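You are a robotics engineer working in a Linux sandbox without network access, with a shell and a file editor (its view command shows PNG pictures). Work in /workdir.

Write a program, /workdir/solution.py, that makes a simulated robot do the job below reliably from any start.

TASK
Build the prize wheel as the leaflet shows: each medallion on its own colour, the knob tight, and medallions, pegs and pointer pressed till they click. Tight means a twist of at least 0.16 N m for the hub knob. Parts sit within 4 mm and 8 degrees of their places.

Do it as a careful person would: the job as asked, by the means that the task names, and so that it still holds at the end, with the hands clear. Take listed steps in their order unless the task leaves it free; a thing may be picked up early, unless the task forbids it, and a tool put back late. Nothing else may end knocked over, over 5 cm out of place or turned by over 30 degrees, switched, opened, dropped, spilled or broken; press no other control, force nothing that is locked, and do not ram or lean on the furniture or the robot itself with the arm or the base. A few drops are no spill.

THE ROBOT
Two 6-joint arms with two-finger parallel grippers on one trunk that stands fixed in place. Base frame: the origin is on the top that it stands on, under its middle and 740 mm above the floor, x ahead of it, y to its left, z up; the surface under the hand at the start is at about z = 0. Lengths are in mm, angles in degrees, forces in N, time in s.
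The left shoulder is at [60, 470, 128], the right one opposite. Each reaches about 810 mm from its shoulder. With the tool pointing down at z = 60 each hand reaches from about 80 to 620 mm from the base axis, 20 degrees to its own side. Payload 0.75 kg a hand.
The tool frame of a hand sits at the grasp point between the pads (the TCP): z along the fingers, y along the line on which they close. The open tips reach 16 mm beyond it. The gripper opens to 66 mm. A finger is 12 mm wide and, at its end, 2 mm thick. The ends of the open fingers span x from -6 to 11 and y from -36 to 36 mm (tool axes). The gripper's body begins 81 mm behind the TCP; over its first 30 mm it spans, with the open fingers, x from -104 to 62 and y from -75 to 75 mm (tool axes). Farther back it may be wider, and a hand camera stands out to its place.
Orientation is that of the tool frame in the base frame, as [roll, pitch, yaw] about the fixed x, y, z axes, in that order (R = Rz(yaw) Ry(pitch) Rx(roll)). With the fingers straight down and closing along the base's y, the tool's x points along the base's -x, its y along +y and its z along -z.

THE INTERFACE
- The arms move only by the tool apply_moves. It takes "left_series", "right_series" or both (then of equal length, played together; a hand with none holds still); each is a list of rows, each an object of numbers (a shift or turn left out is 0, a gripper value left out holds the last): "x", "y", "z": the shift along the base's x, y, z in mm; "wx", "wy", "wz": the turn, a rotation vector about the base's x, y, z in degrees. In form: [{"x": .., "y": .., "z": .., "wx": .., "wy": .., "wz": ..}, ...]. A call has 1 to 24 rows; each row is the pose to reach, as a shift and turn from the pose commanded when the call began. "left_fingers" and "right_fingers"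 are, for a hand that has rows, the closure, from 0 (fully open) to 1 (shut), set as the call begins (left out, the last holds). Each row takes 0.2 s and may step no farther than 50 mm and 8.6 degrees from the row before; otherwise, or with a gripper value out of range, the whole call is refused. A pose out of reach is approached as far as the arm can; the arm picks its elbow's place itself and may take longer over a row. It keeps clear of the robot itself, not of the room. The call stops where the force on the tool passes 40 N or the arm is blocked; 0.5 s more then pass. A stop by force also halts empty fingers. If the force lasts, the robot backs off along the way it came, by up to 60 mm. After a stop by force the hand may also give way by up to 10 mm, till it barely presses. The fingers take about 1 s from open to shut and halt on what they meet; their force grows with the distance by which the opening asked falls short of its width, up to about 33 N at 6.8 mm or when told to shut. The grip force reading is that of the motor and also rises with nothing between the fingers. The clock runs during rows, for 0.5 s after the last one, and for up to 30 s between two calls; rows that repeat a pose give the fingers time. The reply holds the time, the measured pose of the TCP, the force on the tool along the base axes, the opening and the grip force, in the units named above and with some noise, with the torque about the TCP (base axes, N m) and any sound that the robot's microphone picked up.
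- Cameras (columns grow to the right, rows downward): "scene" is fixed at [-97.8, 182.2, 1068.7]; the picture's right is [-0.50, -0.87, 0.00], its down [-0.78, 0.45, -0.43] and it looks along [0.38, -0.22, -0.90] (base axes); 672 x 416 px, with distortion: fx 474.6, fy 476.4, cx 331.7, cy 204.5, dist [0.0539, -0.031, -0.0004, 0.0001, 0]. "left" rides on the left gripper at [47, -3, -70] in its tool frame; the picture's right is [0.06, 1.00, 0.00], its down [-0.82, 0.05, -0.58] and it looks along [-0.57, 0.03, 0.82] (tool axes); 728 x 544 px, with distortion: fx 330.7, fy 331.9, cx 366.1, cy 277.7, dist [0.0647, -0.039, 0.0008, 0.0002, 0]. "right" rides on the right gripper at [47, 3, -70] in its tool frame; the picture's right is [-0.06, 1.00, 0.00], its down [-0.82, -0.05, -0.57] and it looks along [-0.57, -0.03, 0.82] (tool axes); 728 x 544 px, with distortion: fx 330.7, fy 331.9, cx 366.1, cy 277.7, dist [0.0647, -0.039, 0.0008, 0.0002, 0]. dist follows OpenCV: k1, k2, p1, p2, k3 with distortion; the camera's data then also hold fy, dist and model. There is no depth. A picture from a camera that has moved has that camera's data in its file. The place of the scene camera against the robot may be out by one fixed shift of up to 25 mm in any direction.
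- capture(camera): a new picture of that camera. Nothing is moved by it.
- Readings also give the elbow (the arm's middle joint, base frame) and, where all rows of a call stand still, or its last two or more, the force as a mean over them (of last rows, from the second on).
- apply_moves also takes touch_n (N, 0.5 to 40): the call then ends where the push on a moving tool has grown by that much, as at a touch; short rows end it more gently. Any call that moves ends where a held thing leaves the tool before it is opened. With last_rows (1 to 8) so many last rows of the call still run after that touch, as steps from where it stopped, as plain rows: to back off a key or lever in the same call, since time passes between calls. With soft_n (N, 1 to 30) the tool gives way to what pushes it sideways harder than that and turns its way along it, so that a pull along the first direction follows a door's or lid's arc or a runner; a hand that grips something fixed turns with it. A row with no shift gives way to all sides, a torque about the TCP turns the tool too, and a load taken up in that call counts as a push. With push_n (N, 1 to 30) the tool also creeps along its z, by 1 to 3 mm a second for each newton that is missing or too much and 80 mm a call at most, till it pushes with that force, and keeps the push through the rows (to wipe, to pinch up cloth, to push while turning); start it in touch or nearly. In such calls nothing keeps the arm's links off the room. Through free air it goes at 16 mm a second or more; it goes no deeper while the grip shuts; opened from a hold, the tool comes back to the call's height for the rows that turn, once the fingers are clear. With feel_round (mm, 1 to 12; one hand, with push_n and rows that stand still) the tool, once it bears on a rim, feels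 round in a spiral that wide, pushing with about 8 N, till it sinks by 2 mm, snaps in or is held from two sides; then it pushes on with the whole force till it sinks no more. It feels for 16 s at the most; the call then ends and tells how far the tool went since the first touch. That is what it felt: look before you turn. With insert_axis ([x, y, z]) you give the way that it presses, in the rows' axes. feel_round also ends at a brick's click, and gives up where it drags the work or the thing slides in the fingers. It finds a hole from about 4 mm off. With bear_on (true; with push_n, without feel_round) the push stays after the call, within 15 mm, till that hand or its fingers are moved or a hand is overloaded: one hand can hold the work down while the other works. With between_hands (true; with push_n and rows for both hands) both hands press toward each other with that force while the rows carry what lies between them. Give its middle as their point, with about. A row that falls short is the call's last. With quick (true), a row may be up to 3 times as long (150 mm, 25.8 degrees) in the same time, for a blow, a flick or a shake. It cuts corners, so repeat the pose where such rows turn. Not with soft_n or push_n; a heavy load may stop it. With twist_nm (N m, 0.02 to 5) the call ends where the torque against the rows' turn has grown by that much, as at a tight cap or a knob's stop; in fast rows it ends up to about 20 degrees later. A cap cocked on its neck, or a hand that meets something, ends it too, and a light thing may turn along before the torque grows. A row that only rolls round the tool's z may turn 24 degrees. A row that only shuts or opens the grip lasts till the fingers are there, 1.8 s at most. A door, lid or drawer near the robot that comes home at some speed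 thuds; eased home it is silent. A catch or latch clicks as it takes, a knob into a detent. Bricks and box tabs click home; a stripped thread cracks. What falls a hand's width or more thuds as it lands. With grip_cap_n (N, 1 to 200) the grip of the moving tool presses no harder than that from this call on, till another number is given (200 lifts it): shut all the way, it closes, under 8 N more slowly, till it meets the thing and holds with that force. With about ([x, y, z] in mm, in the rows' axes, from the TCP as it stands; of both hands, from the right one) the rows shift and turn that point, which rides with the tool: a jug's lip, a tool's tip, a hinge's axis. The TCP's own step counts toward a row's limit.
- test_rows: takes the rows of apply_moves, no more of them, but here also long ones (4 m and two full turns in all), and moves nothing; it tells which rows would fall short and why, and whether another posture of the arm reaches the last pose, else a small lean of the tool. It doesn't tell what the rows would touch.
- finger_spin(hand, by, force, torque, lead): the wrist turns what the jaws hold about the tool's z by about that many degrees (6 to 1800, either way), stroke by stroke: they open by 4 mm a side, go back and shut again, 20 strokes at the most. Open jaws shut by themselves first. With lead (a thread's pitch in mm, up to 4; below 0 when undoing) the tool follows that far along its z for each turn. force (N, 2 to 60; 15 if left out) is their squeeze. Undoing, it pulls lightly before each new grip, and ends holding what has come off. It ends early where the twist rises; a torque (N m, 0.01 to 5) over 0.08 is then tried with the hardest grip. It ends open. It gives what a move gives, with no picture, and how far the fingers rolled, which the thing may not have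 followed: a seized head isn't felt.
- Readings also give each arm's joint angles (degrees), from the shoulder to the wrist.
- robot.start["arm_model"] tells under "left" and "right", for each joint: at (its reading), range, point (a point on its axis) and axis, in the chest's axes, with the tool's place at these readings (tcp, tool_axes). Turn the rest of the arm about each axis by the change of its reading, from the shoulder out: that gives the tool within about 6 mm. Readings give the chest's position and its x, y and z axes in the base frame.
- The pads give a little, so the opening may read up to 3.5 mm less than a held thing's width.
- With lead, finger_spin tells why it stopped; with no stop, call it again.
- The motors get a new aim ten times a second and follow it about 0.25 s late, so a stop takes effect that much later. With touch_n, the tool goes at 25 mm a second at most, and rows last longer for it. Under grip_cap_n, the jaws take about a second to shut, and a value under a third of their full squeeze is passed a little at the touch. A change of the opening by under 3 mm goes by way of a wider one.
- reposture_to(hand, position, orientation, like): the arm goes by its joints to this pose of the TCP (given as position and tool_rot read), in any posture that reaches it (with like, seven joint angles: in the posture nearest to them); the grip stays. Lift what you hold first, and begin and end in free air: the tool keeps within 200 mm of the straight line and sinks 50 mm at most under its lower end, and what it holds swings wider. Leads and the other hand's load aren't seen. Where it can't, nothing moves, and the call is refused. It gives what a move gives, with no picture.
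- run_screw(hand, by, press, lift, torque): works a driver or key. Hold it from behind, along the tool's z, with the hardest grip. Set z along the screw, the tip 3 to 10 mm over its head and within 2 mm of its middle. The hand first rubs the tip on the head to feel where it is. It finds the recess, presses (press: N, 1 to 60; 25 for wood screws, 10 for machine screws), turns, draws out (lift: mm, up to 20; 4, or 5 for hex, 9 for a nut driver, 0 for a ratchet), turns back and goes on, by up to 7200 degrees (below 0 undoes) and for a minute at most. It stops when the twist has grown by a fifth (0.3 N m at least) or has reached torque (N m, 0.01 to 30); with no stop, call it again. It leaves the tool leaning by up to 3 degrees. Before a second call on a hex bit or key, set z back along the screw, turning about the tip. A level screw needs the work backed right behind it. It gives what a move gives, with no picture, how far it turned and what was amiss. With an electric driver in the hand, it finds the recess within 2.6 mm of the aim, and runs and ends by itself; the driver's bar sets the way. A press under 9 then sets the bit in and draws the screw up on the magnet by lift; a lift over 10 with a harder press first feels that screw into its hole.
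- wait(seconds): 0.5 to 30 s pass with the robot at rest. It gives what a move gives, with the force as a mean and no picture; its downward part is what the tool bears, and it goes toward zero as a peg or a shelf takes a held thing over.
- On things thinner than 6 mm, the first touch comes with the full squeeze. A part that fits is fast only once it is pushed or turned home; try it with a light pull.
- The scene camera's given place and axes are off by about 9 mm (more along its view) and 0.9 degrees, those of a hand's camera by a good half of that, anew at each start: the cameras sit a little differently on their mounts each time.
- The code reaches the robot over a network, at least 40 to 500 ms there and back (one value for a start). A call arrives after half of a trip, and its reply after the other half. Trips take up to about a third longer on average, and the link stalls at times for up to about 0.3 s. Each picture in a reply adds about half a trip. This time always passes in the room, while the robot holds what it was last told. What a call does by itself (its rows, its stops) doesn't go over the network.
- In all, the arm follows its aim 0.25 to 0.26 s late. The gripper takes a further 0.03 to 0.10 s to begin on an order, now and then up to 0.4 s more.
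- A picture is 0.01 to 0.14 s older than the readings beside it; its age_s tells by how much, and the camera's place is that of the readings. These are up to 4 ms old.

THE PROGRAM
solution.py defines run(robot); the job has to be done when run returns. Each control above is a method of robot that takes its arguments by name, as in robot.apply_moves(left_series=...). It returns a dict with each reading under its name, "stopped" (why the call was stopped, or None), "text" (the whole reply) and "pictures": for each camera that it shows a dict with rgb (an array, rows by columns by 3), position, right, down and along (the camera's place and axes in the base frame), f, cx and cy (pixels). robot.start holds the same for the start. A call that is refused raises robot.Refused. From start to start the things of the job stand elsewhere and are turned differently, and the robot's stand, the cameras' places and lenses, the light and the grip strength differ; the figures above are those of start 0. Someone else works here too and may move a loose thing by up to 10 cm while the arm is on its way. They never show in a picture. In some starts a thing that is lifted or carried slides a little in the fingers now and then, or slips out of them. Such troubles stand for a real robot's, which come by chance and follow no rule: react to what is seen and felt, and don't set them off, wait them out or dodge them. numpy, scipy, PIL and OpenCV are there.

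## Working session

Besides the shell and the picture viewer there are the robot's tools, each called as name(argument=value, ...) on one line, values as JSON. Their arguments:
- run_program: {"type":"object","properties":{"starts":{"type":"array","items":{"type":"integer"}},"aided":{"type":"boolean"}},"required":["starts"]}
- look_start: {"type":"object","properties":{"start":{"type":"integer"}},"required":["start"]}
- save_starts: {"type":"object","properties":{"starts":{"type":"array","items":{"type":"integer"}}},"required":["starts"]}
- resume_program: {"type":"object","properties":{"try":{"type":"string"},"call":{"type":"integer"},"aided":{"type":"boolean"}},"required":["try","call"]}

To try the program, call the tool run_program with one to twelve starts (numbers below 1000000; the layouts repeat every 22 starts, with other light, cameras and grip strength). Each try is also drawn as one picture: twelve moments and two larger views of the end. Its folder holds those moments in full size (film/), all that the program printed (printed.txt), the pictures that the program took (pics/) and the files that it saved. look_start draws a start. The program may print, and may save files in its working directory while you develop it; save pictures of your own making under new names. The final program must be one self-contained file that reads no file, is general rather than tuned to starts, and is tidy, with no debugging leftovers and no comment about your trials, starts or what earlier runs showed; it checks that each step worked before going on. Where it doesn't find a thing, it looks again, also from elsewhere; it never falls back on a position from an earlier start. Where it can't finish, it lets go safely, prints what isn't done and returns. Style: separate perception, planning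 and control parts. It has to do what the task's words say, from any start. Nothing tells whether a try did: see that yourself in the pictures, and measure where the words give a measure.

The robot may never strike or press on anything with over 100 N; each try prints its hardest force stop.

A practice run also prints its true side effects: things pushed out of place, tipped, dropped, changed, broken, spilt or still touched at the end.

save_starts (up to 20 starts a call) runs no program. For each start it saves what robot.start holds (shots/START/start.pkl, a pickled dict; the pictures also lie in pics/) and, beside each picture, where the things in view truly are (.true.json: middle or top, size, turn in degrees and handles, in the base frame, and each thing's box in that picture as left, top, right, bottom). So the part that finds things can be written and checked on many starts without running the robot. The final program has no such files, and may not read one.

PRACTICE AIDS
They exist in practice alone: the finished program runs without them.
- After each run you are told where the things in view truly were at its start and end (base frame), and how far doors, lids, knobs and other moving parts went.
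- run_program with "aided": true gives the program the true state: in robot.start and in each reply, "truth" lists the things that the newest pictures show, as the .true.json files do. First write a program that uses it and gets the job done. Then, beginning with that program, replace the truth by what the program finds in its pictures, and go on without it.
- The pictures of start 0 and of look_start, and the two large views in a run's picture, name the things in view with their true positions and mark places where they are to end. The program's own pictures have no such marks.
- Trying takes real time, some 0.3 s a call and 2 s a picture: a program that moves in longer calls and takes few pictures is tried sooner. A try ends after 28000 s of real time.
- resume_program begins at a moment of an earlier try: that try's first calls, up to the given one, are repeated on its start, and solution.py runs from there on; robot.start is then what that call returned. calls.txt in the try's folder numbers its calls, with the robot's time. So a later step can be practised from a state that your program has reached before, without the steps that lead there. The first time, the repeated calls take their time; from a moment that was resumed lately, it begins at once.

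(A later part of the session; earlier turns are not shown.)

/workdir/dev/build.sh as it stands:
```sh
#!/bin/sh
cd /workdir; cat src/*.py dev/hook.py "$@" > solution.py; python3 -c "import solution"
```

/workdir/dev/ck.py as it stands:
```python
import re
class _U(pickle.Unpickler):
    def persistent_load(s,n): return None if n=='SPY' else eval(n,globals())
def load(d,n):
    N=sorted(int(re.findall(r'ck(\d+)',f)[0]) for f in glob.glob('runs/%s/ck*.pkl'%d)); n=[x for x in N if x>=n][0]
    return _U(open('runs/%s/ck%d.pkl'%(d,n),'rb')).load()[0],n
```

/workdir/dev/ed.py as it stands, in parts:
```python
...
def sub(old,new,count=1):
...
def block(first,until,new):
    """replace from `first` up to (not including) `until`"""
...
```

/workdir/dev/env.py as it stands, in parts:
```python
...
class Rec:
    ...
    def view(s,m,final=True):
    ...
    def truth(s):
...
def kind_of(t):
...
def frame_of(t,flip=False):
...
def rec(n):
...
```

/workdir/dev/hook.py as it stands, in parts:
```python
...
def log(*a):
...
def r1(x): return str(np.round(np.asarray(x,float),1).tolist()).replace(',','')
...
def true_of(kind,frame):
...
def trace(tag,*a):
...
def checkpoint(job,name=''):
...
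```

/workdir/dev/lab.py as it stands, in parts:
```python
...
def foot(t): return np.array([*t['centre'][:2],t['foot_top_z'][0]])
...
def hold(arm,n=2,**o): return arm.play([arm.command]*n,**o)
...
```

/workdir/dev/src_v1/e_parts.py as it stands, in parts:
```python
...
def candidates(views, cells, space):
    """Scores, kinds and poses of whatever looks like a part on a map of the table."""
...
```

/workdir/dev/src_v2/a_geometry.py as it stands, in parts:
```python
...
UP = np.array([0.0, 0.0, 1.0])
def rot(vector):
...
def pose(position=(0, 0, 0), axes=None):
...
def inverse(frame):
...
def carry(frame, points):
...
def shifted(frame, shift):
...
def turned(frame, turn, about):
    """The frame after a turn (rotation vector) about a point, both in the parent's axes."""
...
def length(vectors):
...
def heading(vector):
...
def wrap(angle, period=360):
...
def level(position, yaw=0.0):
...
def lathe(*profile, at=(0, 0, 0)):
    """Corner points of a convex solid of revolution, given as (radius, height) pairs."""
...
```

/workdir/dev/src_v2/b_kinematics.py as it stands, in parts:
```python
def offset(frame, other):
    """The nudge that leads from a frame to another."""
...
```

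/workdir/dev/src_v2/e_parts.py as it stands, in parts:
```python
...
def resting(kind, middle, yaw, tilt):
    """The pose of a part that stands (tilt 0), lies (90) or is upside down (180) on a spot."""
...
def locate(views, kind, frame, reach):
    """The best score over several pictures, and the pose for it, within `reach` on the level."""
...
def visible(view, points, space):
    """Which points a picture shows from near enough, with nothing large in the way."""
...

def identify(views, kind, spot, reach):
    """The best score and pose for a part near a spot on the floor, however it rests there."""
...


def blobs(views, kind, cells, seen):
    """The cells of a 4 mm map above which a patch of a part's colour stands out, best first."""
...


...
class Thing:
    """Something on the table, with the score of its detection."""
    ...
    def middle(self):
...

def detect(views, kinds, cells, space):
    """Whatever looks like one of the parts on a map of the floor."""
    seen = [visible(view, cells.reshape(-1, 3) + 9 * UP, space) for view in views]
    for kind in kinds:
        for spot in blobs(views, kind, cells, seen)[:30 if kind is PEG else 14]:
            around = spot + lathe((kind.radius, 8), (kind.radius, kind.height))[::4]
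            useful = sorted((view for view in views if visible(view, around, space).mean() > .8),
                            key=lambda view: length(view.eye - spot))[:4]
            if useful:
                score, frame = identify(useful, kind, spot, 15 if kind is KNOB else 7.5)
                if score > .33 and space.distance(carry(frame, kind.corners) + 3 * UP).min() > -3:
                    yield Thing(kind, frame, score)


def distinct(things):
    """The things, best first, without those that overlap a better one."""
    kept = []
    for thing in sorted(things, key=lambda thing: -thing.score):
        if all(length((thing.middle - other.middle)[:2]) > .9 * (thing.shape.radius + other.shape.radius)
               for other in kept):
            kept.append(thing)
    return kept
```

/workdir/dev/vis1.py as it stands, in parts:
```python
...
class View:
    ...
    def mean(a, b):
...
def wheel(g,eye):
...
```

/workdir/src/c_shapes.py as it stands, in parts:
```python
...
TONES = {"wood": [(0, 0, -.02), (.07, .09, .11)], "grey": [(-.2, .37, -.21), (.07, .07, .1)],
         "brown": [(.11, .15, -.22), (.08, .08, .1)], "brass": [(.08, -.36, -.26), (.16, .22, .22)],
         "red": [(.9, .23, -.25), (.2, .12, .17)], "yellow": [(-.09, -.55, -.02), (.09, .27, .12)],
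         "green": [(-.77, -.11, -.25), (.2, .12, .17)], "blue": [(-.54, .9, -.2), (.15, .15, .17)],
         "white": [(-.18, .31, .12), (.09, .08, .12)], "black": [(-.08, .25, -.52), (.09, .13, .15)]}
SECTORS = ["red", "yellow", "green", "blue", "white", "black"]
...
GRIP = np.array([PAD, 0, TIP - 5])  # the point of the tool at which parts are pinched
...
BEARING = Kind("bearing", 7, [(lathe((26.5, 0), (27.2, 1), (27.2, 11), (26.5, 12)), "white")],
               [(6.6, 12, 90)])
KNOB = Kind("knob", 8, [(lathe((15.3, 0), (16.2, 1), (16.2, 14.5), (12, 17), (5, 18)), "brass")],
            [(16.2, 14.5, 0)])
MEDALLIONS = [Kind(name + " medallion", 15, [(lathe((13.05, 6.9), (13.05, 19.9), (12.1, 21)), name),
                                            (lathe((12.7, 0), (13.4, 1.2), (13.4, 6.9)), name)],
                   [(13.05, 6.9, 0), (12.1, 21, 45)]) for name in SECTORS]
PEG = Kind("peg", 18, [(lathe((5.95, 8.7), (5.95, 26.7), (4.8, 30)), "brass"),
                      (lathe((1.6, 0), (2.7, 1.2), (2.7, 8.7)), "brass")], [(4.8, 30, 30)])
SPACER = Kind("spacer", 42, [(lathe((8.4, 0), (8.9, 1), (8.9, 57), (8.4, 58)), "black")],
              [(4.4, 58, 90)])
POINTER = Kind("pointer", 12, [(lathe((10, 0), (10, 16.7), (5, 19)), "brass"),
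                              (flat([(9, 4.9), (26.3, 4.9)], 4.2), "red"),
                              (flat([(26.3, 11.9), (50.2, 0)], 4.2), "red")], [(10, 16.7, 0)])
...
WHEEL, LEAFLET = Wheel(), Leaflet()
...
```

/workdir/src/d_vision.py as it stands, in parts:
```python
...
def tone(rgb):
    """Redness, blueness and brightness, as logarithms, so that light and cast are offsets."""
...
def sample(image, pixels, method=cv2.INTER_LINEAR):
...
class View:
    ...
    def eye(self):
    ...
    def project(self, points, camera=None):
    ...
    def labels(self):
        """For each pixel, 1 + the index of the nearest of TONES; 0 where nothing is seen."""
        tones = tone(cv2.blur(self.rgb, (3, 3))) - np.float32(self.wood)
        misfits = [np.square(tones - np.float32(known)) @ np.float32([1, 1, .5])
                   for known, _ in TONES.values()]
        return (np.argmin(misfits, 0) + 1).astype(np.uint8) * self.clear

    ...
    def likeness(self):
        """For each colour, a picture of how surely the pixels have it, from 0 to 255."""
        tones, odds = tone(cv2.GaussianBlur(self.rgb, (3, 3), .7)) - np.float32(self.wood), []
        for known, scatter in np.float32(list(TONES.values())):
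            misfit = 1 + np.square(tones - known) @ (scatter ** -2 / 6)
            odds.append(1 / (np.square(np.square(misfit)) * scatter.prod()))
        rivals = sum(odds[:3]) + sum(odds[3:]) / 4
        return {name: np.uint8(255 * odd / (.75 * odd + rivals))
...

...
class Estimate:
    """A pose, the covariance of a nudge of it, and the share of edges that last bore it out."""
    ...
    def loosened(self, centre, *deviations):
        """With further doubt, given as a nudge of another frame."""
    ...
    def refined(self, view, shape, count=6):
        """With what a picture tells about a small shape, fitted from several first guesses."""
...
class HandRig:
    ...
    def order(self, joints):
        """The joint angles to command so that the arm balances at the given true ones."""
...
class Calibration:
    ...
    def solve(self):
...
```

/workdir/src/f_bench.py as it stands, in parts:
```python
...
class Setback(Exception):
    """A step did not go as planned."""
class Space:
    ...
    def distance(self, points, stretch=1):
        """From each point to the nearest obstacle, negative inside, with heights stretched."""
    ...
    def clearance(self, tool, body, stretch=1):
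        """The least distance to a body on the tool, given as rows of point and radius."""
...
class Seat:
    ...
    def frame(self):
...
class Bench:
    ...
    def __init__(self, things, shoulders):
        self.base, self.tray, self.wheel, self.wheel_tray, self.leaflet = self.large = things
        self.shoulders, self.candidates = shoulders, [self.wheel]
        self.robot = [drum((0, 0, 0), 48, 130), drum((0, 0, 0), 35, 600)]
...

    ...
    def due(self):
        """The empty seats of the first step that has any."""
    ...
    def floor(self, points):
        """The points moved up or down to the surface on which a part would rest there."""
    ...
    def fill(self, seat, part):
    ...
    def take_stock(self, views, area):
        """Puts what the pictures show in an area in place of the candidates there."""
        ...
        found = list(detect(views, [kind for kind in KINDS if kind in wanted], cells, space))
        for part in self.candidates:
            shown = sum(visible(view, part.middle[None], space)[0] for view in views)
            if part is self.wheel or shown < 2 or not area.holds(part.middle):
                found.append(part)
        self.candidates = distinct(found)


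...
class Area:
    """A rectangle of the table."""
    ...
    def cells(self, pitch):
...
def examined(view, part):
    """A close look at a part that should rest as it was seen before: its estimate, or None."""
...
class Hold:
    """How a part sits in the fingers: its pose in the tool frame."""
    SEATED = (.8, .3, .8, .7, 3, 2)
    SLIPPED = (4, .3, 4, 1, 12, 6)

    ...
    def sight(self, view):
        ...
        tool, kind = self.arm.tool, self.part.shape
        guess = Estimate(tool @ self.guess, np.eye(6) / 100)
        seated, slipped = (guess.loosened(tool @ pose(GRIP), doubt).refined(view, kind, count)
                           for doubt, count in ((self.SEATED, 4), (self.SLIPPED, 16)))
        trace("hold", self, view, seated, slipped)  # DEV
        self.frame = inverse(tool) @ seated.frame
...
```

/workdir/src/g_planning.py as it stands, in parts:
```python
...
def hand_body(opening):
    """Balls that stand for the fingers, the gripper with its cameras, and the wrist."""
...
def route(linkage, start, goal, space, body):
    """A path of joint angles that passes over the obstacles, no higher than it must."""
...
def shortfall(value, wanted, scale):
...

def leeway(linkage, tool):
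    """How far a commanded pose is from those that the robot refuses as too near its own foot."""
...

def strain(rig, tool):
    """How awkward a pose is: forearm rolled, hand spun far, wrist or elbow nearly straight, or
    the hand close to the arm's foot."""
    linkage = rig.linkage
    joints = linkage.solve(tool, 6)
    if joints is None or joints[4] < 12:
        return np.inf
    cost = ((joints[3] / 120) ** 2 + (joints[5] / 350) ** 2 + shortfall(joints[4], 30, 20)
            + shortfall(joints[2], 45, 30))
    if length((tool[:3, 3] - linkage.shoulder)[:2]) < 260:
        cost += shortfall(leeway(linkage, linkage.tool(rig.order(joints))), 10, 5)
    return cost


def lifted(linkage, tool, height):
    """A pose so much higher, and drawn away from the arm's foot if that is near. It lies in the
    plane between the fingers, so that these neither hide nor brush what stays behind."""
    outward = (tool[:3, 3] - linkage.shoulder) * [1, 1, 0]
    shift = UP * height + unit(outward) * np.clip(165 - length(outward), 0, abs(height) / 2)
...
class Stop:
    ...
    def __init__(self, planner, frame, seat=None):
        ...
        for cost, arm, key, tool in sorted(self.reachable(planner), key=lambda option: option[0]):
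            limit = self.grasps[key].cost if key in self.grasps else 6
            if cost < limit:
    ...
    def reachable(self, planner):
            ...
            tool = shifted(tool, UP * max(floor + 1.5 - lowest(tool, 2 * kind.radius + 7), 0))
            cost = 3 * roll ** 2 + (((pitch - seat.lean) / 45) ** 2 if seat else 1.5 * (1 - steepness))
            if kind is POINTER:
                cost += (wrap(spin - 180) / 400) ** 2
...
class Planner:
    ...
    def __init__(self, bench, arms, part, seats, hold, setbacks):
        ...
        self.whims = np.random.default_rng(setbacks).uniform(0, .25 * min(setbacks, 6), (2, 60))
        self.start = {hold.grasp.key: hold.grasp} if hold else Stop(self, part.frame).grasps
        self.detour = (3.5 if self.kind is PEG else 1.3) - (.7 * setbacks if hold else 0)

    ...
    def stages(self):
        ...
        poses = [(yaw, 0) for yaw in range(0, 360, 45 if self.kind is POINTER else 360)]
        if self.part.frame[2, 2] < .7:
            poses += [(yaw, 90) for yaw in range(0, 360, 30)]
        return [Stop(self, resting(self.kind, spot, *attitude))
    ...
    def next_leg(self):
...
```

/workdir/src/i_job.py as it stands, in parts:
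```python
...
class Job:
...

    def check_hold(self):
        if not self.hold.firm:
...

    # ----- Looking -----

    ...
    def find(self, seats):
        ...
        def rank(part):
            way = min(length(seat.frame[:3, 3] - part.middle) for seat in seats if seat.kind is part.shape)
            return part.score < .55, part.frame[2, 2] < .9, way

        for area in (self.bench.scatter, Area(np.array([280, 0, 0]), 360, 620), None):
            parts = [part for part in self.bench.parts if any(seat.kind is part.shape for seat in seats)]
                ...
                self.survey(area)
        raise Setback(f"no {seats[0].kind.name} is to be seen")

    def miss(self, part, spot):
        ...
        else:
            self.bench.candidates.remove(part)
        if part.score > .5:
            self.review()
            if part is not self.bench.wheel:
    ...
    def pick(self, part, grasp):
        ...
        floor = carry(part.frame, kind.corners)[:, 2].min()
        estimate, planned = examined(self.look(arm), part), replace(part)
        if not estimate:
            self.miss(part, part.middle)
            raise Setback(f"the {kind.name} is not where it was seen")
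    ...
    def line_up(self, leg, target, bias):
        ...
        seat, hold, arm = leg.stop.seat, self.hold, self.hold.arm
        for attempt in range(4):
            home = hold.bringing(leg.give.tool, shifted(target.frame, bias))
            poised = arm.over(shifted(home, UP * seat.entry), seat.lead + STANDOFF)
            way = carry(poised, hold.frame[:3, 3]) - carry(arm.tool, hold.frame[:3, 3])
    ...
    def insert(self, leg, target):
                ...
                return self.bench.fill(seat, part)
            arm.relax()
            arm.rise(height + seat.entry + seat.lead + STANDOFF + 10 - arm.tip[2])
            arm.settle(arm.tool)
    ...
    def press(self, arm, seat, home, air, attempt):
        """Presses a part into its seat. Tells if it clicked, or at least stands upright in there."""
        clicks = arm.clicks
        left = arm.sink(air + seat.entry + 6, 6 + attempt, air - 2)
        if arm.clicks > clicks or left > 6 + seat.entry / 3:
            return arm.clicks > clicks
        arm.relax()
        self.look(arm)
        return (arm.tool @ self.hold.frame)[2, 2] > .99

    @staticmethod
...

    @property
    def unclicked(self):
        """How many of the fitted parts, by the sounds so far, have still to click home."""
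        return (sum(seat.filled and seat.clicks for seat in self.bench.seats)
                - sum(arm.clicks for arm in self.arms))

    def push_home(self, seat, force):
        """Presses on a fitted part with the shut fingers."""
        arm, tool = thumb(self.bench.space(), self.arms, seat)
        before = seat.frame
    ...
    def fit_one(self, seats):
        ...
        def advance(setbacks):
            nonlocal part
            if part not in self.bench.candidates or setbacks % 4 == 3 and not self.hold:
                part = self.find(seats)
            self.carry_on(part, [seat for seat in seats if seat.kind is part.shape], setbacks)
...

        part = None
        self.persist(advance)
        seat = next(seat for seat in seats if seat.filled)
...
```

View /workdir/out/a.png

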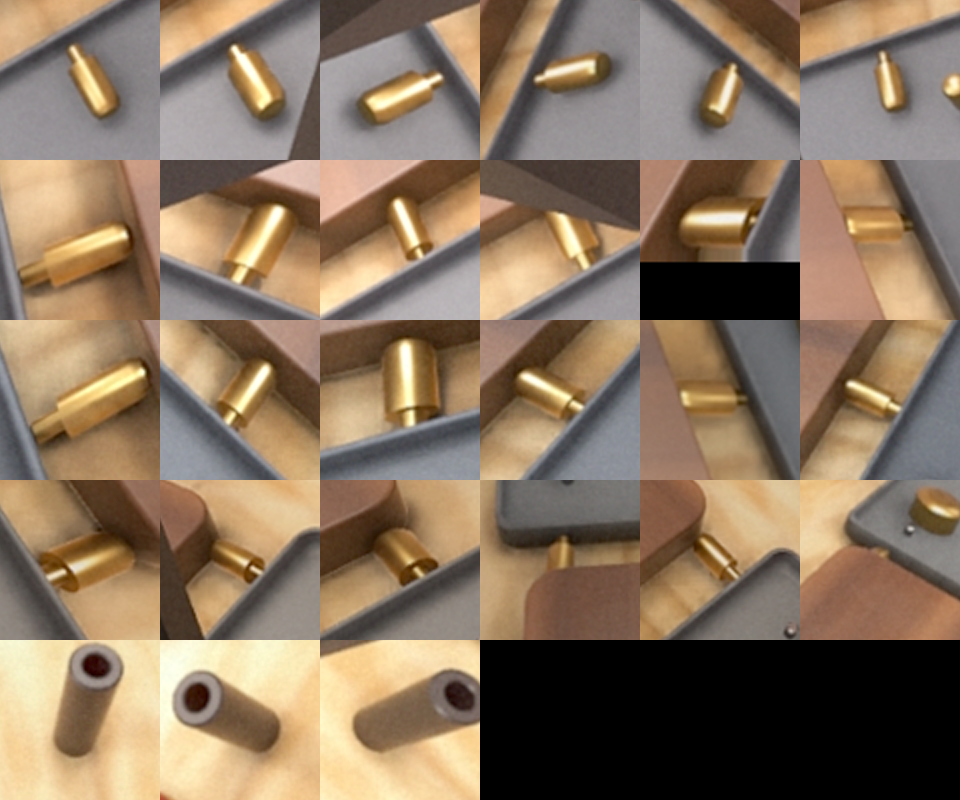

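```bash
cd /workdir && cat > dev/an28.py <<'EOF'
exec(open('dev/env.py').read())
exec(open('dev/ck.py').read())
for d in sorted(glob.glob('runs/041*')+glob.glob('runs/035*')):
    d=d[5:]; job,n=load(d,0); r=rec(d); b=job.bench; out=[]
    space=b.space([p for p in b.candidates if p is not b.wheel]); views=[r.view(m) for m in r.meta if m['side'] and m['n']<=n]
    for kind in (SPACER,MEDALLIONS[5]):
        p=[p for p in b.candidates if p.shape is kind][kind is SPACER and '38' in d]; T=[];Lk=[]
        for v in views:
            pts=carry(p.frame,np.outer(np.linspace(.3,.7,5)*kind.height,UP))
            if visible(v,pts,space).all(): T.append(np.median(tone(sample(v.rgb,v.project(pts))),0)-v.wood); Lk.append(sample(v.likeness['black'],v.project(pts)).mean()/255)
        out+=[np.median(T,0),'z%d'%p.frame[2,3],'L%.2f'%np.mean(Lk),'s%.2f'%p.score]
    print(d,np.median([v.wood for v in views],0),*out)
job,n=load('041_start27',794); b=job.bench
for p in b.candidates: print(p.shape.name,p.score,p.middle,p.frame[:3,2])
p=[p for p in b.parts if p.shape is PEG][0]; P=Planner(b,job.arms,p,b.due,None,0); S=Stop(P,p.frame); print(len(S.grasps),{k:round(g.cost,1) for k,g in S.grasps.items()})
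O=sorted((c+crowding(t,PEG,P.space)[0],c,k,P.space.clearance(t,hand_body(12),4)) for c,a,k,t in S.reachable(P) if c<9); print(O[:5])
EOF
python3 dev/an28.py | sed 's/np.float[0-9]*//g'
```

```text
035_start0 [ 0.28 -0.41  2.26] [ 0.02  0.09 -0.57] z0 L0.86 s0.95 [-0.1   0.31 -0.41] z0 L0.68 s0.85
035_start1 [ 0.23 -0.36  2.34] [ 0.01  0.1  -0.58] z0 L0.79 s0.87 [-0.1   0.3  -0.44] z0 L0.69 s0.77
035_start10 [ 0.23 -0.35  2.32] [-0.11  0.31 -0.65] z4 L0.86 s0.68 [-0.1   0.29 -0.44] z0 L0.70 s0.92
035_start2 [ 0.22 -0.34  2.29] [ 0.07  0.08 -0.62] z0 L0.72 s0.74 [-0.11  0.3  -0.41] z4 L0.59 s0.57
035_start21 [ 0.25 -0.37  2.33] [-0.01  0.12 -0.53] z0 L0.86 s0.83 [-0.08  0.28 -0.52] z0 L0.91 s0.93
035_start6 [ 0.28 -0.41  2.3 ] [-0.11  0.34 -0.67] z4 L0.90 s0.68 [-0.05  0.28 -0.37] z0 L0.65 s0.78
041_start22 [ 0.2  -0.35  2.38] [ 0.04  0.09 -0.58] z0 L0.85 s0.94 [-0.    0.26 -0.42] z0 L0.59 s0.65
041_start23 [ 0.23 -0.35  2.35] [ 0.05  0.09 -0.52] z0 L0.61 s0.69 [-0.08  0.31 -0.46] z0 L0.67 s0.69
041_start27 [ 0.23 -0.38  2.29] [-0.04  0.26 -0.66] z4 L0.95 s0.65 [-0.07  0.24 -0.46] z0 L0.80 s0.90
041_start28 [ 0.27 -0.4   2.3 ] [-0.12  0.32 -0.62] z4 L0.84 s0.72 [-0.06  0.27 -0.41] z0 L0.71 s0.90
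041_start31 [ 0.2  -0.32  2.32] [-0.12  0.31 -0.67] z4 L0.93 s0.83 [-0.09  0.3  -0.43] z4 L0.68 s0.79
041_start38 [ 0.21 -0.36  2.36] [ 0.2  -0.05 -0.53] z0 L0.25 s0.38 [-0.08  0.28 -0.45] z0 L0.69 s0.84Traceback (most recent call last):
  File "/workdir/dev/an28.py", line 7, in <module>
    p=[p for p in b.candidates if p.shape is kind][kind is SPACER and '38' in d]; T=[];Lk=[]
      ~~~~~~~~~~~~~~~~~~~~~~~~~~~~~~~~~~~~~~~~~~~~^^^^^^^^^^^^^^^^^^^^^^^^^^^^^^
IndexError: list index out of range
```

```bash
cd /workdir && cat > /tmp/e1.py <<'EOF'
exec(open('dev/ed.py').read())
sub('''"black": [(-.08, .25, -.52), (.09, .13, .15)]}''','''"black": [(-.08, .25, -.52), (.09, .13, .15)],
         "dark metal": [(.05, .12, -.59), (.15, .19, .1)]}''')
sub('''        """For each pixel, 1 + the index of the nearest of TONES; 0 where nothing is seen."""''','''        """For each pixel, 1 + the index of the nearest matt one of TONES; 0 where nothing is seen."""''')
sub('''                   for known, _ in TONES.values()]''','''                   for known, _ in list(TONES.values())[:-1]]''')
sub('(8.4, 58)), "black")','(8.4, 58)), "dark metal")')
EOF
python3 /tmp/e1.py; cat > dev/an28.py <<'EOF'
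exec(open('dev/env.py').read())
exec(open('dev/ck.py').read())
job,n=load('041_start27',794); b=job.bench
for p in b.candidates: print(p.shape.name,p.score,p.middle,p.frame[:3,2])
p=[p for p in b.parts if p.shape is PEG][0]; P=Planner(b,job.arms,p,b.due,None,0); S=Stop(P,p.frame); print(len(S.grasps),{k:round(g.cost,1) for k,g in S.grasps.items()})
O=sorted((c+crowding(t,PEG,P.space)[0],c,k,P.space.clearance(t,hand_body(12),4)) for c,a,k,t in S.reachable(P) if c<9); print(np.array([(o[0],o[1],o[2][1],o[3]) for o in O[:5]]))
print(carry(inverse(b.base.frame),p.middle),carry(inverse(b.tray.frame),p.middle))
EOF
python3 dev/an28.py | sed 's/np.float[0-9]*//g'
```

```text
pointer 0.6684191785355255 [ 483.48 -297.71    9.5 ] [0. 0. 1.]
spacer 0.651228899019598 [ 276.48 -213.46   33.  ] [0. 0. 1.]
peg 0.4191653759739576 [259.05 152.02  47.95] [-0.5  -0.87  0.  ]
pointer 0.3817803969377463 [249.55  48.77  31.5 ] [0. 0. 1.]
red medallion 0.37932534255042527 [ 482.73 -322.96   10.5 ] [0. 0. 1.]
pointer 0.3760606822354079 [235.05 146.77  51.5 ] [0. 0. 1.]
knob 0.37545911231506646 [329.98 -47.71  16.2 ] [-1.  0.  0.]
knob 0.35714298025116265 [288.48 -48.96  16.2 ] [1. 0. 0.]
0 {}
[[   7.5     1.13  100.     -2.48]
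 [   7.58    1.21 -100.     -2.48]
 [   7.73    0.21  -60.     -4.71]
 [   7.73    0.27   90.     -3.89]
 [   7.75    0.23   60.     -4.71]]
[-62.62 -50.63  47.95] [-360.76  -55.97   47.95]
```

```bash
cd /workdir && cat > /tmp/e1.py <<'EOF'
exec(open('dev/ed.py').read())
block('def identify(views, kind, spot, reach):','def blobs','''def identify(views, kind, spot):
    """The best score and pose for a part near a spot on the floor, however it rests there."""
    found = []
    for tilt in (0, 90, 180):
        reach = 15 if kind is KNOB else 12.5 if tilt == 90 else 7.5
        found += [locate(views, kind, resting(kind, spot, yaw, tilt), reach)
                  for yaw in range(0, 360, 15 if tilt == 90 or kind is POINTER else 360)]
        best = max(found, key=lambda option: option[0] * (1 + .04 * option[1][2, 2]))
        if not .15 < best[0] < .75 or kind in (POINTER, BEARING):
            break
    return best


''')
block('def detect(views, kinds, cells, space):',None,'''def detect(views, kinds, cells, space):
    """Whatever looks like one of the parts on a map of the floor."""
    seen = [visible(view, cells.reshape(-1, 3) + 9 * UP, space) for view in views]
    for kind in kinds:
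        for spot in blobs(views, kind, cells, seen)[:30 if kind is PEG else 14]:
            around = spot + lathe((kind.radius, 6), (kind.radius, kind.height))[::4]
            shown = {view: visible(view, around, space).mean() for view in views}
            useful = sorted((view for view in views if shown[view] > .7),
                            key=lambda view: length(view.eye - spot) / shown[view] ** 2)[:5]
            if useful:
                score, frame = identify(useful, kind, spot)
                least = .33 if spot[2] < 10 else .5  # the wheel's own fittings resemble parts
                if score > least and space.distance(carry(frame, kind.corners) + 4 * UP).min() > -6:
                    yield Thing(kind, frame, score)


def distinct(things, taken):
    """The things, best first, without those that overlap a better one or a place that is taken."""
    def apart(one, other):
        axes = [carry(thing.frame, np.outer([.15, .5, .85], UP * thing.shape.height)) for thing in (one, other)]
        return length((axes[0] - axes[1][:, None])[..., :2]).min() / (one.shape.radius + other.shape.radius)

    kept = []
    for thing in sorted(things, key=lambda thing: -thing.score):
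        if (all(apart(thing, other) > .9 for other in kept) and
                all(length(thing.middle - other.middle) > 18 for other in taken)):
            kept.append(thing)
    return kept
''')
sub('''        self.candidates = distinct(found)''','''        self.candidates = distinct(found, [Thing(seat.kind, seat.frame) for seat in self.seats if seat.filled])''')
EOF
python3 /tmp/e1.py; cat > dev/det3.py <<'EOF'
exec(open('dev/env.py').read())
exec(open('dev/ck.py').read())
D=[d[5:] for d in sorted(glob.glob('runs/041*')+glob.glob('runs/035*'))]
D=D[int(sys.argv[1])::2] if sys.argv[1] in '01' else sys.argv[1:]
for d in D:
    job,n=load(d,0); r=rec(d); b=job.bench; r.meta=[m for m in r.meta if m['n']<=n]; views=[r.view(m) for m in r.meta if m['side']]
    b.candidates=[b.wheel]; t=time.time(); b.take_stock(views,b.scatter); t=time.time()-t
    T=[x for x in r.truth() if kind_of(x)]; out=[]; used=[]
    for x in T:
        k=kind_of(x); c=carry(frame_of(x),UP*k.height/2); P=[p for p in b.candidates if p.shape is k and length(p.middle-c)<14]
        if not P: out.append('MISS %s%s'%(k.name[:3],c.round())); continue
        p=P[0]; used.append(p); ok=(p.frame[2,2]>.9)==(x['tilt']<45) and p.frame[2,2]>-.9
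        if not ok or p.score<.7 or p not in b.parts: out.append('%s%s%s %d%s'%('' if ok else 'WRONG ',k.name[:3],'/' if x['tilt']>45 else '',100*p.score,'' if p in b.parts else ' OUT'))
    print(d,len(T),'%.0fs'%t,out,'ghosts',['%s %d'%(p.shape.name[:3],100*p.score) for p in b.candidates if p not in used and p is not b.wheel],flush=True)
EOF
python3 dev/det3.py 0 > /tmp/o0 & python3 dev/det3.py 1 > /tmp/o1; wait; cat /tmp/o0 /tmp/o1 | tr -d "'"
```

```text
035_start0 14 27s [] ghosts [poi 95, peg 91, red 48]
035_start10 14 33s [spa 42, whi 69] ghosts [poi 86, peg 84, red 34]
035_start21 16 26s [] ghosts []
041_start22 14 26s [bla 57, peg 66] ghosts [poi 92, peg 90, red 47, kno 34]
041_start27 14 34s [spa 58] ghosts [poi 80, peg 69, kno 38, kno 35, red 35]
041_start31 14 29s [spa 53, kno 68, peg/ 60] ghosts [poi 90, peg 90, peg 37, red 37]
041_start40 14 31s [MISS peg[259. -50.   8.]] ghosts [peg 82, poi 74, kno 45, red 40, peg 37, kno 34]
035_start1 14 26s [] ghosts [poi 80, peg 73, peg 46, kno 38]
035_start2 14 28s [bla 60] ghosts [peg 89, poi 76, kno 40, kno 35]
035_start6 14 30s [spa 49, bla 68] ghosts [poi 94, peg 84]
041_start23 14 27s [spa 59] ghosts [poi 76, peg 70, red 37]
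041_start28 14 26s [spa 48] ghosts [poi 92, peg 85, kno 40]
041_start38 15 27s [peg/ 67] ghosts [poi 94, peg 46, red 45, bla 42, whi 40]
041_start43 16 26s [] ghosts []
```

```bash
cd /workdir && cat > /tmp/e1.py <<'EOF'
exec(open('dev/ed.py').read())
sub(''',
         "dark metal": [(.05, .12, -.59), (.15, .19, .1)]}''','''}
SHEEN = [(.14, .01, -.55), (.1, .11, .09)]  # of glossy black that mirrors the table''')
sub('nearest matt one of TONES','nearest of TONES')
sub('list(TONES.values())[:-1]]','TONES.values()]')
sub('(8.4, 58)), "dark metal")','(8.4, 58)), "black")')
sub('np.float32(list(TONES.values())):','np.float32([*TONES.values(), SHEEN]):')
sub('''        rivals = sum(odds[:3])''','''        odds.append(odds.pop() + odds.pop())
        rivals = sum(odds[:3])''')
EOF
python3 /tmp/e1.py; python3 dev/det3.py 0 > /tmp/o0 & python3 dev/det3.py 1 > /tmp/o1; wait; cat /tmp/o0 /tmp/o1 | tr -d "'"
```

```text
035_start0 14 30s [] ghosts [poi 95, peg 91, red 48, bla 46]
035_start10 14 29s [spa 68, whi 69] ghosts [poi 85, peg 84, red 34]
035_start21 16 25s [] ghosts [bla 41]
041_start22 14 33s [bla 66, peg 67] ghosts [poi 92, peg 90, red 47]
041_start27 14 30s [spa 68] ghosts [poi 80, peg 71, spa 42, kno 38, red 35]
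041_start31 14 29s [kno 68, peg/ 61] ghosts [poi 90, peg 90, red 37]
041_start40 14 28s [MISS peg[259. -50.   8.]] ghosts [peg 81, poi 74, kno 47, red 40, peg 38, bla 34]
035_start1 14 32s [] ghosts [poi 80, peg 73, kno 33]
035_start2 14 26s [bla 61] ghosts [peg 90, poi 76, kno 36]
035_start6 14 29s [] ghosts [poi 94, peg 84]
041_start23 14 37s [] ghosts [poi 76, peg 71, red 37]
041_start28 14 29s [] ghosts [poi 92, peg 86, kno 39]
041_start38 15 29s [peg/ 67] ghosts [poi 94, peg 47, red 45, whi 40, whi 38, bla 35]
041_start43 16 27s [] ghosts []
```

```bash
cd /workdir && cat > /tmp/e1.py <<'EOF'
exec(open('dev/ed.py').read())
# hold: wide pivot search and key
sub('''    SLIPPED = (4, .3, 4, 1, 12, 6)''','''    SLIPPED = (3.5, .3, 3.5, 1, 10, 5)''')
sub('''        seated, slipped = (guess.loosened(tool @ pose(GRIP), doubt).refined(view, kind, count)
                           for doubt, count in ((self.SEATED, 4), (self.SLIPPED, 16)))
''','''        seated, slipped = (guess.loosened(pinch, doubt).refined(view, kind, count)
                           for doubt, count in ((self.SEATED, 4), (self.SLIPPED, 16)))
        for angle in (20, -20, 40, -40, 60, -60) if seated.share < .65 and kind is not WHEEL else ():
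            guess.frame = turned(tool @ self.guess, tool[:3, 1] * angle, pinch[:3, 3])
            slipped = max(slipped, guess.loosened(pinch, self.SLIPPED).refined(view, kind, 8),
                          key=lambda estimate: estimate.share)
''')
sub('''        guess = Estimate(tool @ self.guess, np.eye(6) / 100)
''','''        guess, pinch = Estimate(tool @ self.guess, np.eye(6) / 100), tool @ pose(GRIP)
''')
sub('''    @property
    def load(self):''','''    @property
    def key(self):
        """The key of the grasp, changed if the part has swivelled far between the fingers."""
        side, pitch, spin = self.grasp.key
        actual = heading(self.frame[[2, 0], 2] * -1)
        return side, round(actual, -1) if abs(wrap(actual - pitch)) > 16 else pitch, spin

    @property
    def load(self):''')
sub('{hold.grasp.key: hold.grasp} if hold','{hold.key: hold.grasp} if hold')
sub('''        self.start = {hold.key''','''        self.limit = 6 + 4 * setbacks  # the cost of a grasp that is too awkward to try
        self.start = {hold.key''')
sub('if key in self.grasps else 6','if key in self.grasps else planner.limit')
sub('(3.5 if self.kind is PEG else 1.3) - (.7 * setbacks if hold else 0)','(2 if self.kind is PEG else 1.3) - (.7 * setbacks if hold else 0)')
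sub('''            cost = 3 * roll ** 2 + (((pitch - seat.lean) / 45) ** 2 if seat else 1.5 * (1 - steepness))
''','''            cost = 3 * roll ** 2 + 1.5 * (1 - steepness)
            if seat:
                cost = ((pitch - seat.lean) / 45) ** 2 + shortfall(30, abs(pitch), 6)
''')
sub('''        if self.part.frame[2, 2] < .7:
            poses''','''        if min((abs(pitch) for _, pitch, _ in self.start), default=0) > 30:
            poses''')
sub('''        for attempt in range(4):
            home = hold.bringing''','''        for attempt in range(4):
            self.check_hold(leg)
            home = hold.bringing''')
sub('''        self.look(arm)
        goal = hold.bringing''','''        self.look(arm)
        self.check_hold(leg)
        goal = hold.bringing''')
block('    def check_hold(self):','    # ----- Looking','''    def check_hold(self, leg=None):
        if not self.hold.firm:
            raise Setback(f"the {self.hold.part.shape.name} is not in the hand")
        if leg and abs(wrap(self.hold.key[1] - leg.give.key[1])) > 15:
            raise Setback(f"the {self.hold.part.shape.name} has swivelled in the hand")

''')
block('def strain(rig, tool):','def lifted','''def strain(rig, tool):
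    """How awkward a pose is: forearm rolled, hand spun far, wrist or elbow nearly straight, the
    arm far out or close to the trunk, or the hand close to the arm's foot."""
    linkage = rig.linkage
    joints = linkage.solve(tool, 6)
    if joints is None or joints[4] < 12:
        return np.inf
    reach = length((tool[:3, 3] - linkage.shoulder)[:2])
    ahead, aside, _ = -linkage.shoulder @ rot([0, 0, joints[0]])
    cost = ((joints[3] / 120) ** 2 + (joints[5] / 350) ** 2 + shortfall(joints[4], 30, 20)
            + shortfall(joints[2], 45, 30) + shortfall(570, reach, 150)
            + shortfall(np.hypot(aside, max(ahead - reach - 50, 0)), 150, 30))
    if reach < 260:
        cost += shortfall(leeway(linkage, linkage.tool(rig.order(joints))), 10, 5)
    return cost


''')
block('''        """Presses a part into its seat. Tells''','        arm.relax()\n        self.look(arm)','''        """Presses a part into its seat. Tells if it clicked, or at least stands upright in there.
        A peg would stand just as deep beside its socket, so it has to click."""
        clicks = arm.clicks
        left = arm.sink(air + seat.entry + 6, 6 + attempt, air - 2)
        if arm.clicks == clicks and left < 6 + seat.entry / 3 and seat.kind is PEG:
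            arm.sink(max(left, 2), 12)
        if arm.clicks > clicks or left > 6 + seat.entry / 3 or seat.kind is PEG:
            return arm.clicks > clicks
''')
# ghosts
sub('''        self.shoulders, self.candidates = shoulders, [self.wheel]''','''        self.shoulders, self.candidates, self.refuted = shoulders, [self.wheel], []''')
sub('''        for part in self.candidates:
            shown =''','''        for part, other in itertools.product(found, self.refuted):
            if part.shape is other.shape and length(offset(part.frame, other.frame)[:5]) < 20:
                part.score *= .75
        for part in self.candidates:
            shown =''')
sub('''            self.bench.candidates.remove(part)
        if part.score > .5:''','''            self.bench.candidates.remove(part)
            self.bench.refuted += [part] * int(part.score < .65)
        if part.score > .5:''')
block('''        for area in (self.bench.scatter, Area(''','''        raise Setback(f"no {seats''','''        for least, area in ((.55, self.bench.scatter), (.42, Area(np.array([280, 0, 0]), 360, 620)), (0, None)):
            parts = [part for part in self.bench.parts
                     if part.score > least and any(seat.kind is part.shape for seat in seats)]
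            if parts:
                return min(parts, key=rank)
            if area:
                self.survey(area)
''')
sub('return part.score < .55, part.frame[2, 2] < .9, way','return part.frame[2, 2] < .9, way')
sub('''            if part not in self.bench.candidates or setbacks % 4 == 3 and not self.hold:
                part = self.find(seats)''','''            if part in self.bench.candidates and setbacks > since + 2 and not self.hold:
                self.miss(part, part.middle)
            if part not in self.bench.candidates:
                part, since = self.find(seats), setbacks''')
sub('nonlocal part\n','nonlocal part, since\n')
sub('        part = None\n        self.persist(advance)','        part, since = None, 0\n        self.persist(advance)')
EOF
python3 /tmp/e1.py; grep -n "def shortfall" -A2 src/g_*.py; cat > dev/an29.py <<'EOF'
exec(open('dev/env.py').read())
exec(open('dev/ck.py').read())
for d,n in (('041_start23',625),('041_start27',651),('041_start40',790),('041_start28',700),('041_start43',770)):
    job,n=load(d,n); b=job.bench; b.refuted=[]
    for p in [p for p in b.parts if p.shape is b.due[0].kind]:
        o=''; t=time.time(); m=p.middle.round()
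        for i in range(5):
            try: leg,turn=Planner(b,job.arms,p,b.due,None,0).next_leg()
            except Setback: o+=' FAIL'; break
            if turn: b.wheel.frame=b.wheel.frame@level((0,0,0),turn); o+=' T%d'%turn; continue
            h=Hold(p,replace(leg.take,key=('x',500,0)),inverse(leg.take.tool)@p.frame)
            o+=' %s%d=%d(%.1f,%.1f)%s'%(leg.take.key[0][0],leg.take.key[1],h.key[1],leg.take.cost,leg.give.cost,leg.stop.frame[:3,3].round()); p.frame=leg.stop.frame
            if leg.stop.seat: b.fill(leg.stop.seat,p); break
            o+='S%s'%leg.give.arm.linkage.solve(leg.give.tool).round() if p.frame[2,2]>.5 else 'L'
        print(d,m,o,'%.0fs'%(time.time()-t))
EOF
python3 dev/an29.py | sed 's/\. / /g; s/  */ /g'
```

```text
76:def shortfall(value, wanted, scale):
77-    return (max(wanted - value, 0) / scale) ** 2
78-
041_start23 [ 220 -307 10.] r50=50(1.8,0.8)[110 -15 0.]S[ 71 56 52 32 111 -138.] l20=20(0.2,0.0)[373 166 43.] 5s
041_start23 [ 263 -320 10.] r50=50(0.4,0.8)[110 -15 0.]S[ 71 56 52 32 111 -138.] l20=20(0.2,0.0)[393 87 43.] 5s
041_start23 [ 178 -117 6.] r50=50(1.2,0.8)[110 -15 0.]S[ 71 56 52 32 111 -138.] l20=20(0.2,0.0)[294 189 43.] 5s
041_start27 [ 219 -207 10.] r50=50(4.2,0.8)[110 -15 0.]S[ 65 42 79 44 87 -129.] l20=20(0.2,0.0)[300 192 43.] 5s
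041_start40 [263 -53 6.] r100=100(0.0,0.0)[ 440 -300 6.]L r50=50(0.4,0.8)[110 -15 0.]S[ 71 56 52 32 111 -138.] l20=20(0.2,0.0)[346 186 43.] 9s
041_start28 [ 274 -265 10.] r-40=-40(3.5,0.4)[125 -45 0.]S[ 76 52 55 11 112 17.] l20=20(0.1,0.0)[441 106 43.] 5s
041_start43 [ -8 -142 10.] r20=20(0.3,0.2)[217 -19 80.] 1s
```

```bash
cd /workdir && cat > /tmp/e1.py <<'EOF'
exec(open('dev/ed.py').read())
sub('''def leeway(''','''def excess(value, limit, scale):
    return shortfall(limit, value, scale)


def leeway(''')
sub('shortfall(570, reach, 150)','excess(reach, 570, 150)')
sub('shortfall(30, abs(pitch), 6)','excess(abs(pitch), 30, 6)')
EOF
python3 /tmp/e1.py; cat > dev/x9.py <<'EOF'
MAXSB=60
_main=main
def drop(job,rng,target):
    arm=job.hold.arm; tool=arm.tool; goal=None
    for share in (.6,.4,.2,.05):
        goal=goal if goal is not None else arm.linkage.solve(shifted(tool,(target-tool[:3,3])*[share,share,0]+UP*rng.uniform(0,40)),5)
    path=route(arm.linkage,arm.joints,goal,job.bench.space([job.hold.part]),np.vstack([hand_body(round(arm.opening)),job.hold.load]))
    k=rng.integers(0,max(len(path)//2,1))
    if k: arm.follow(path[:k])
    log('DROP',SPY.n,job.hold.part.shape.name,r1(arm.tip))
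    arm.follow(path[k:],opening=arm.opening+8); arm.grip()
def main(job):
    if any('peg' in t['name'] and t['tilt']>45 for t in SPY.truth): return _main(job)
    job.persist(lambda s: job.orient() or True); b=job.bench; rng=np.random.default_rng(int(job.arms[0].readings[1]*1000)%1000)
    for kind in [KNOB,*MEDALLIONS,POINTER,SPACER,PEG,BEARING]:
        checkpoint(job,kind.name); seats=[s for s in b.seats if s.kind is kind]; state=dict(dropped=0,n=0)
        def act(sb):
            state['n']+=1
            P=[p for p in b.parts if p.shape is kind and p.score>.5]
            part=job.hold.part if job.hold else min(P,key=lambda p:p.frame[2,2]) if len(P)==len(seats) else job.find(seats)
            log('STATE',SPY.n,kind.name,'%.2f'%part.score,r1(part.middle),r1(part.frame[:3,2]),true_of(kind,part.frame))
            if state['dropped'] and not job.hold and (part.frame[2,2]>.9 and state['dropped']>1 or state['n']>6): return True
            leg,turn=Planner(b,job.arms,part,seats,job.hold,sb).next_leg(); trace('leg',part,leg,turn)
            if state['dropped'] and not job.hold and part.frame[2,2]>.9:
                job.reach(leg.take.arm,lifted(leg.take.arm.linkage,leg.take.tool,HOVER),opening=leg.take.opening)
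                if examined(job.look(leg.take.arm),part): return True
                job.miss(part,part.middle); return False
            if not job.hold: job.pick(part,leg.take)
            if not state['dropped']:
                state['dropped']=1; drop(job,rng,b.base.frame[:3,3]); job.recover(); return False
            job.set_down(leg if not leg.stop.seat else Planner(b,job.arms,part,seats,job.hold,sb).refuge())
        try: job.persist(act)
        except Setback as e: print('gave up',kind.name)
        if SPY.n>1000: break
EOF
dev/build.sh dev/x9.py
```

```text
(no output)
```

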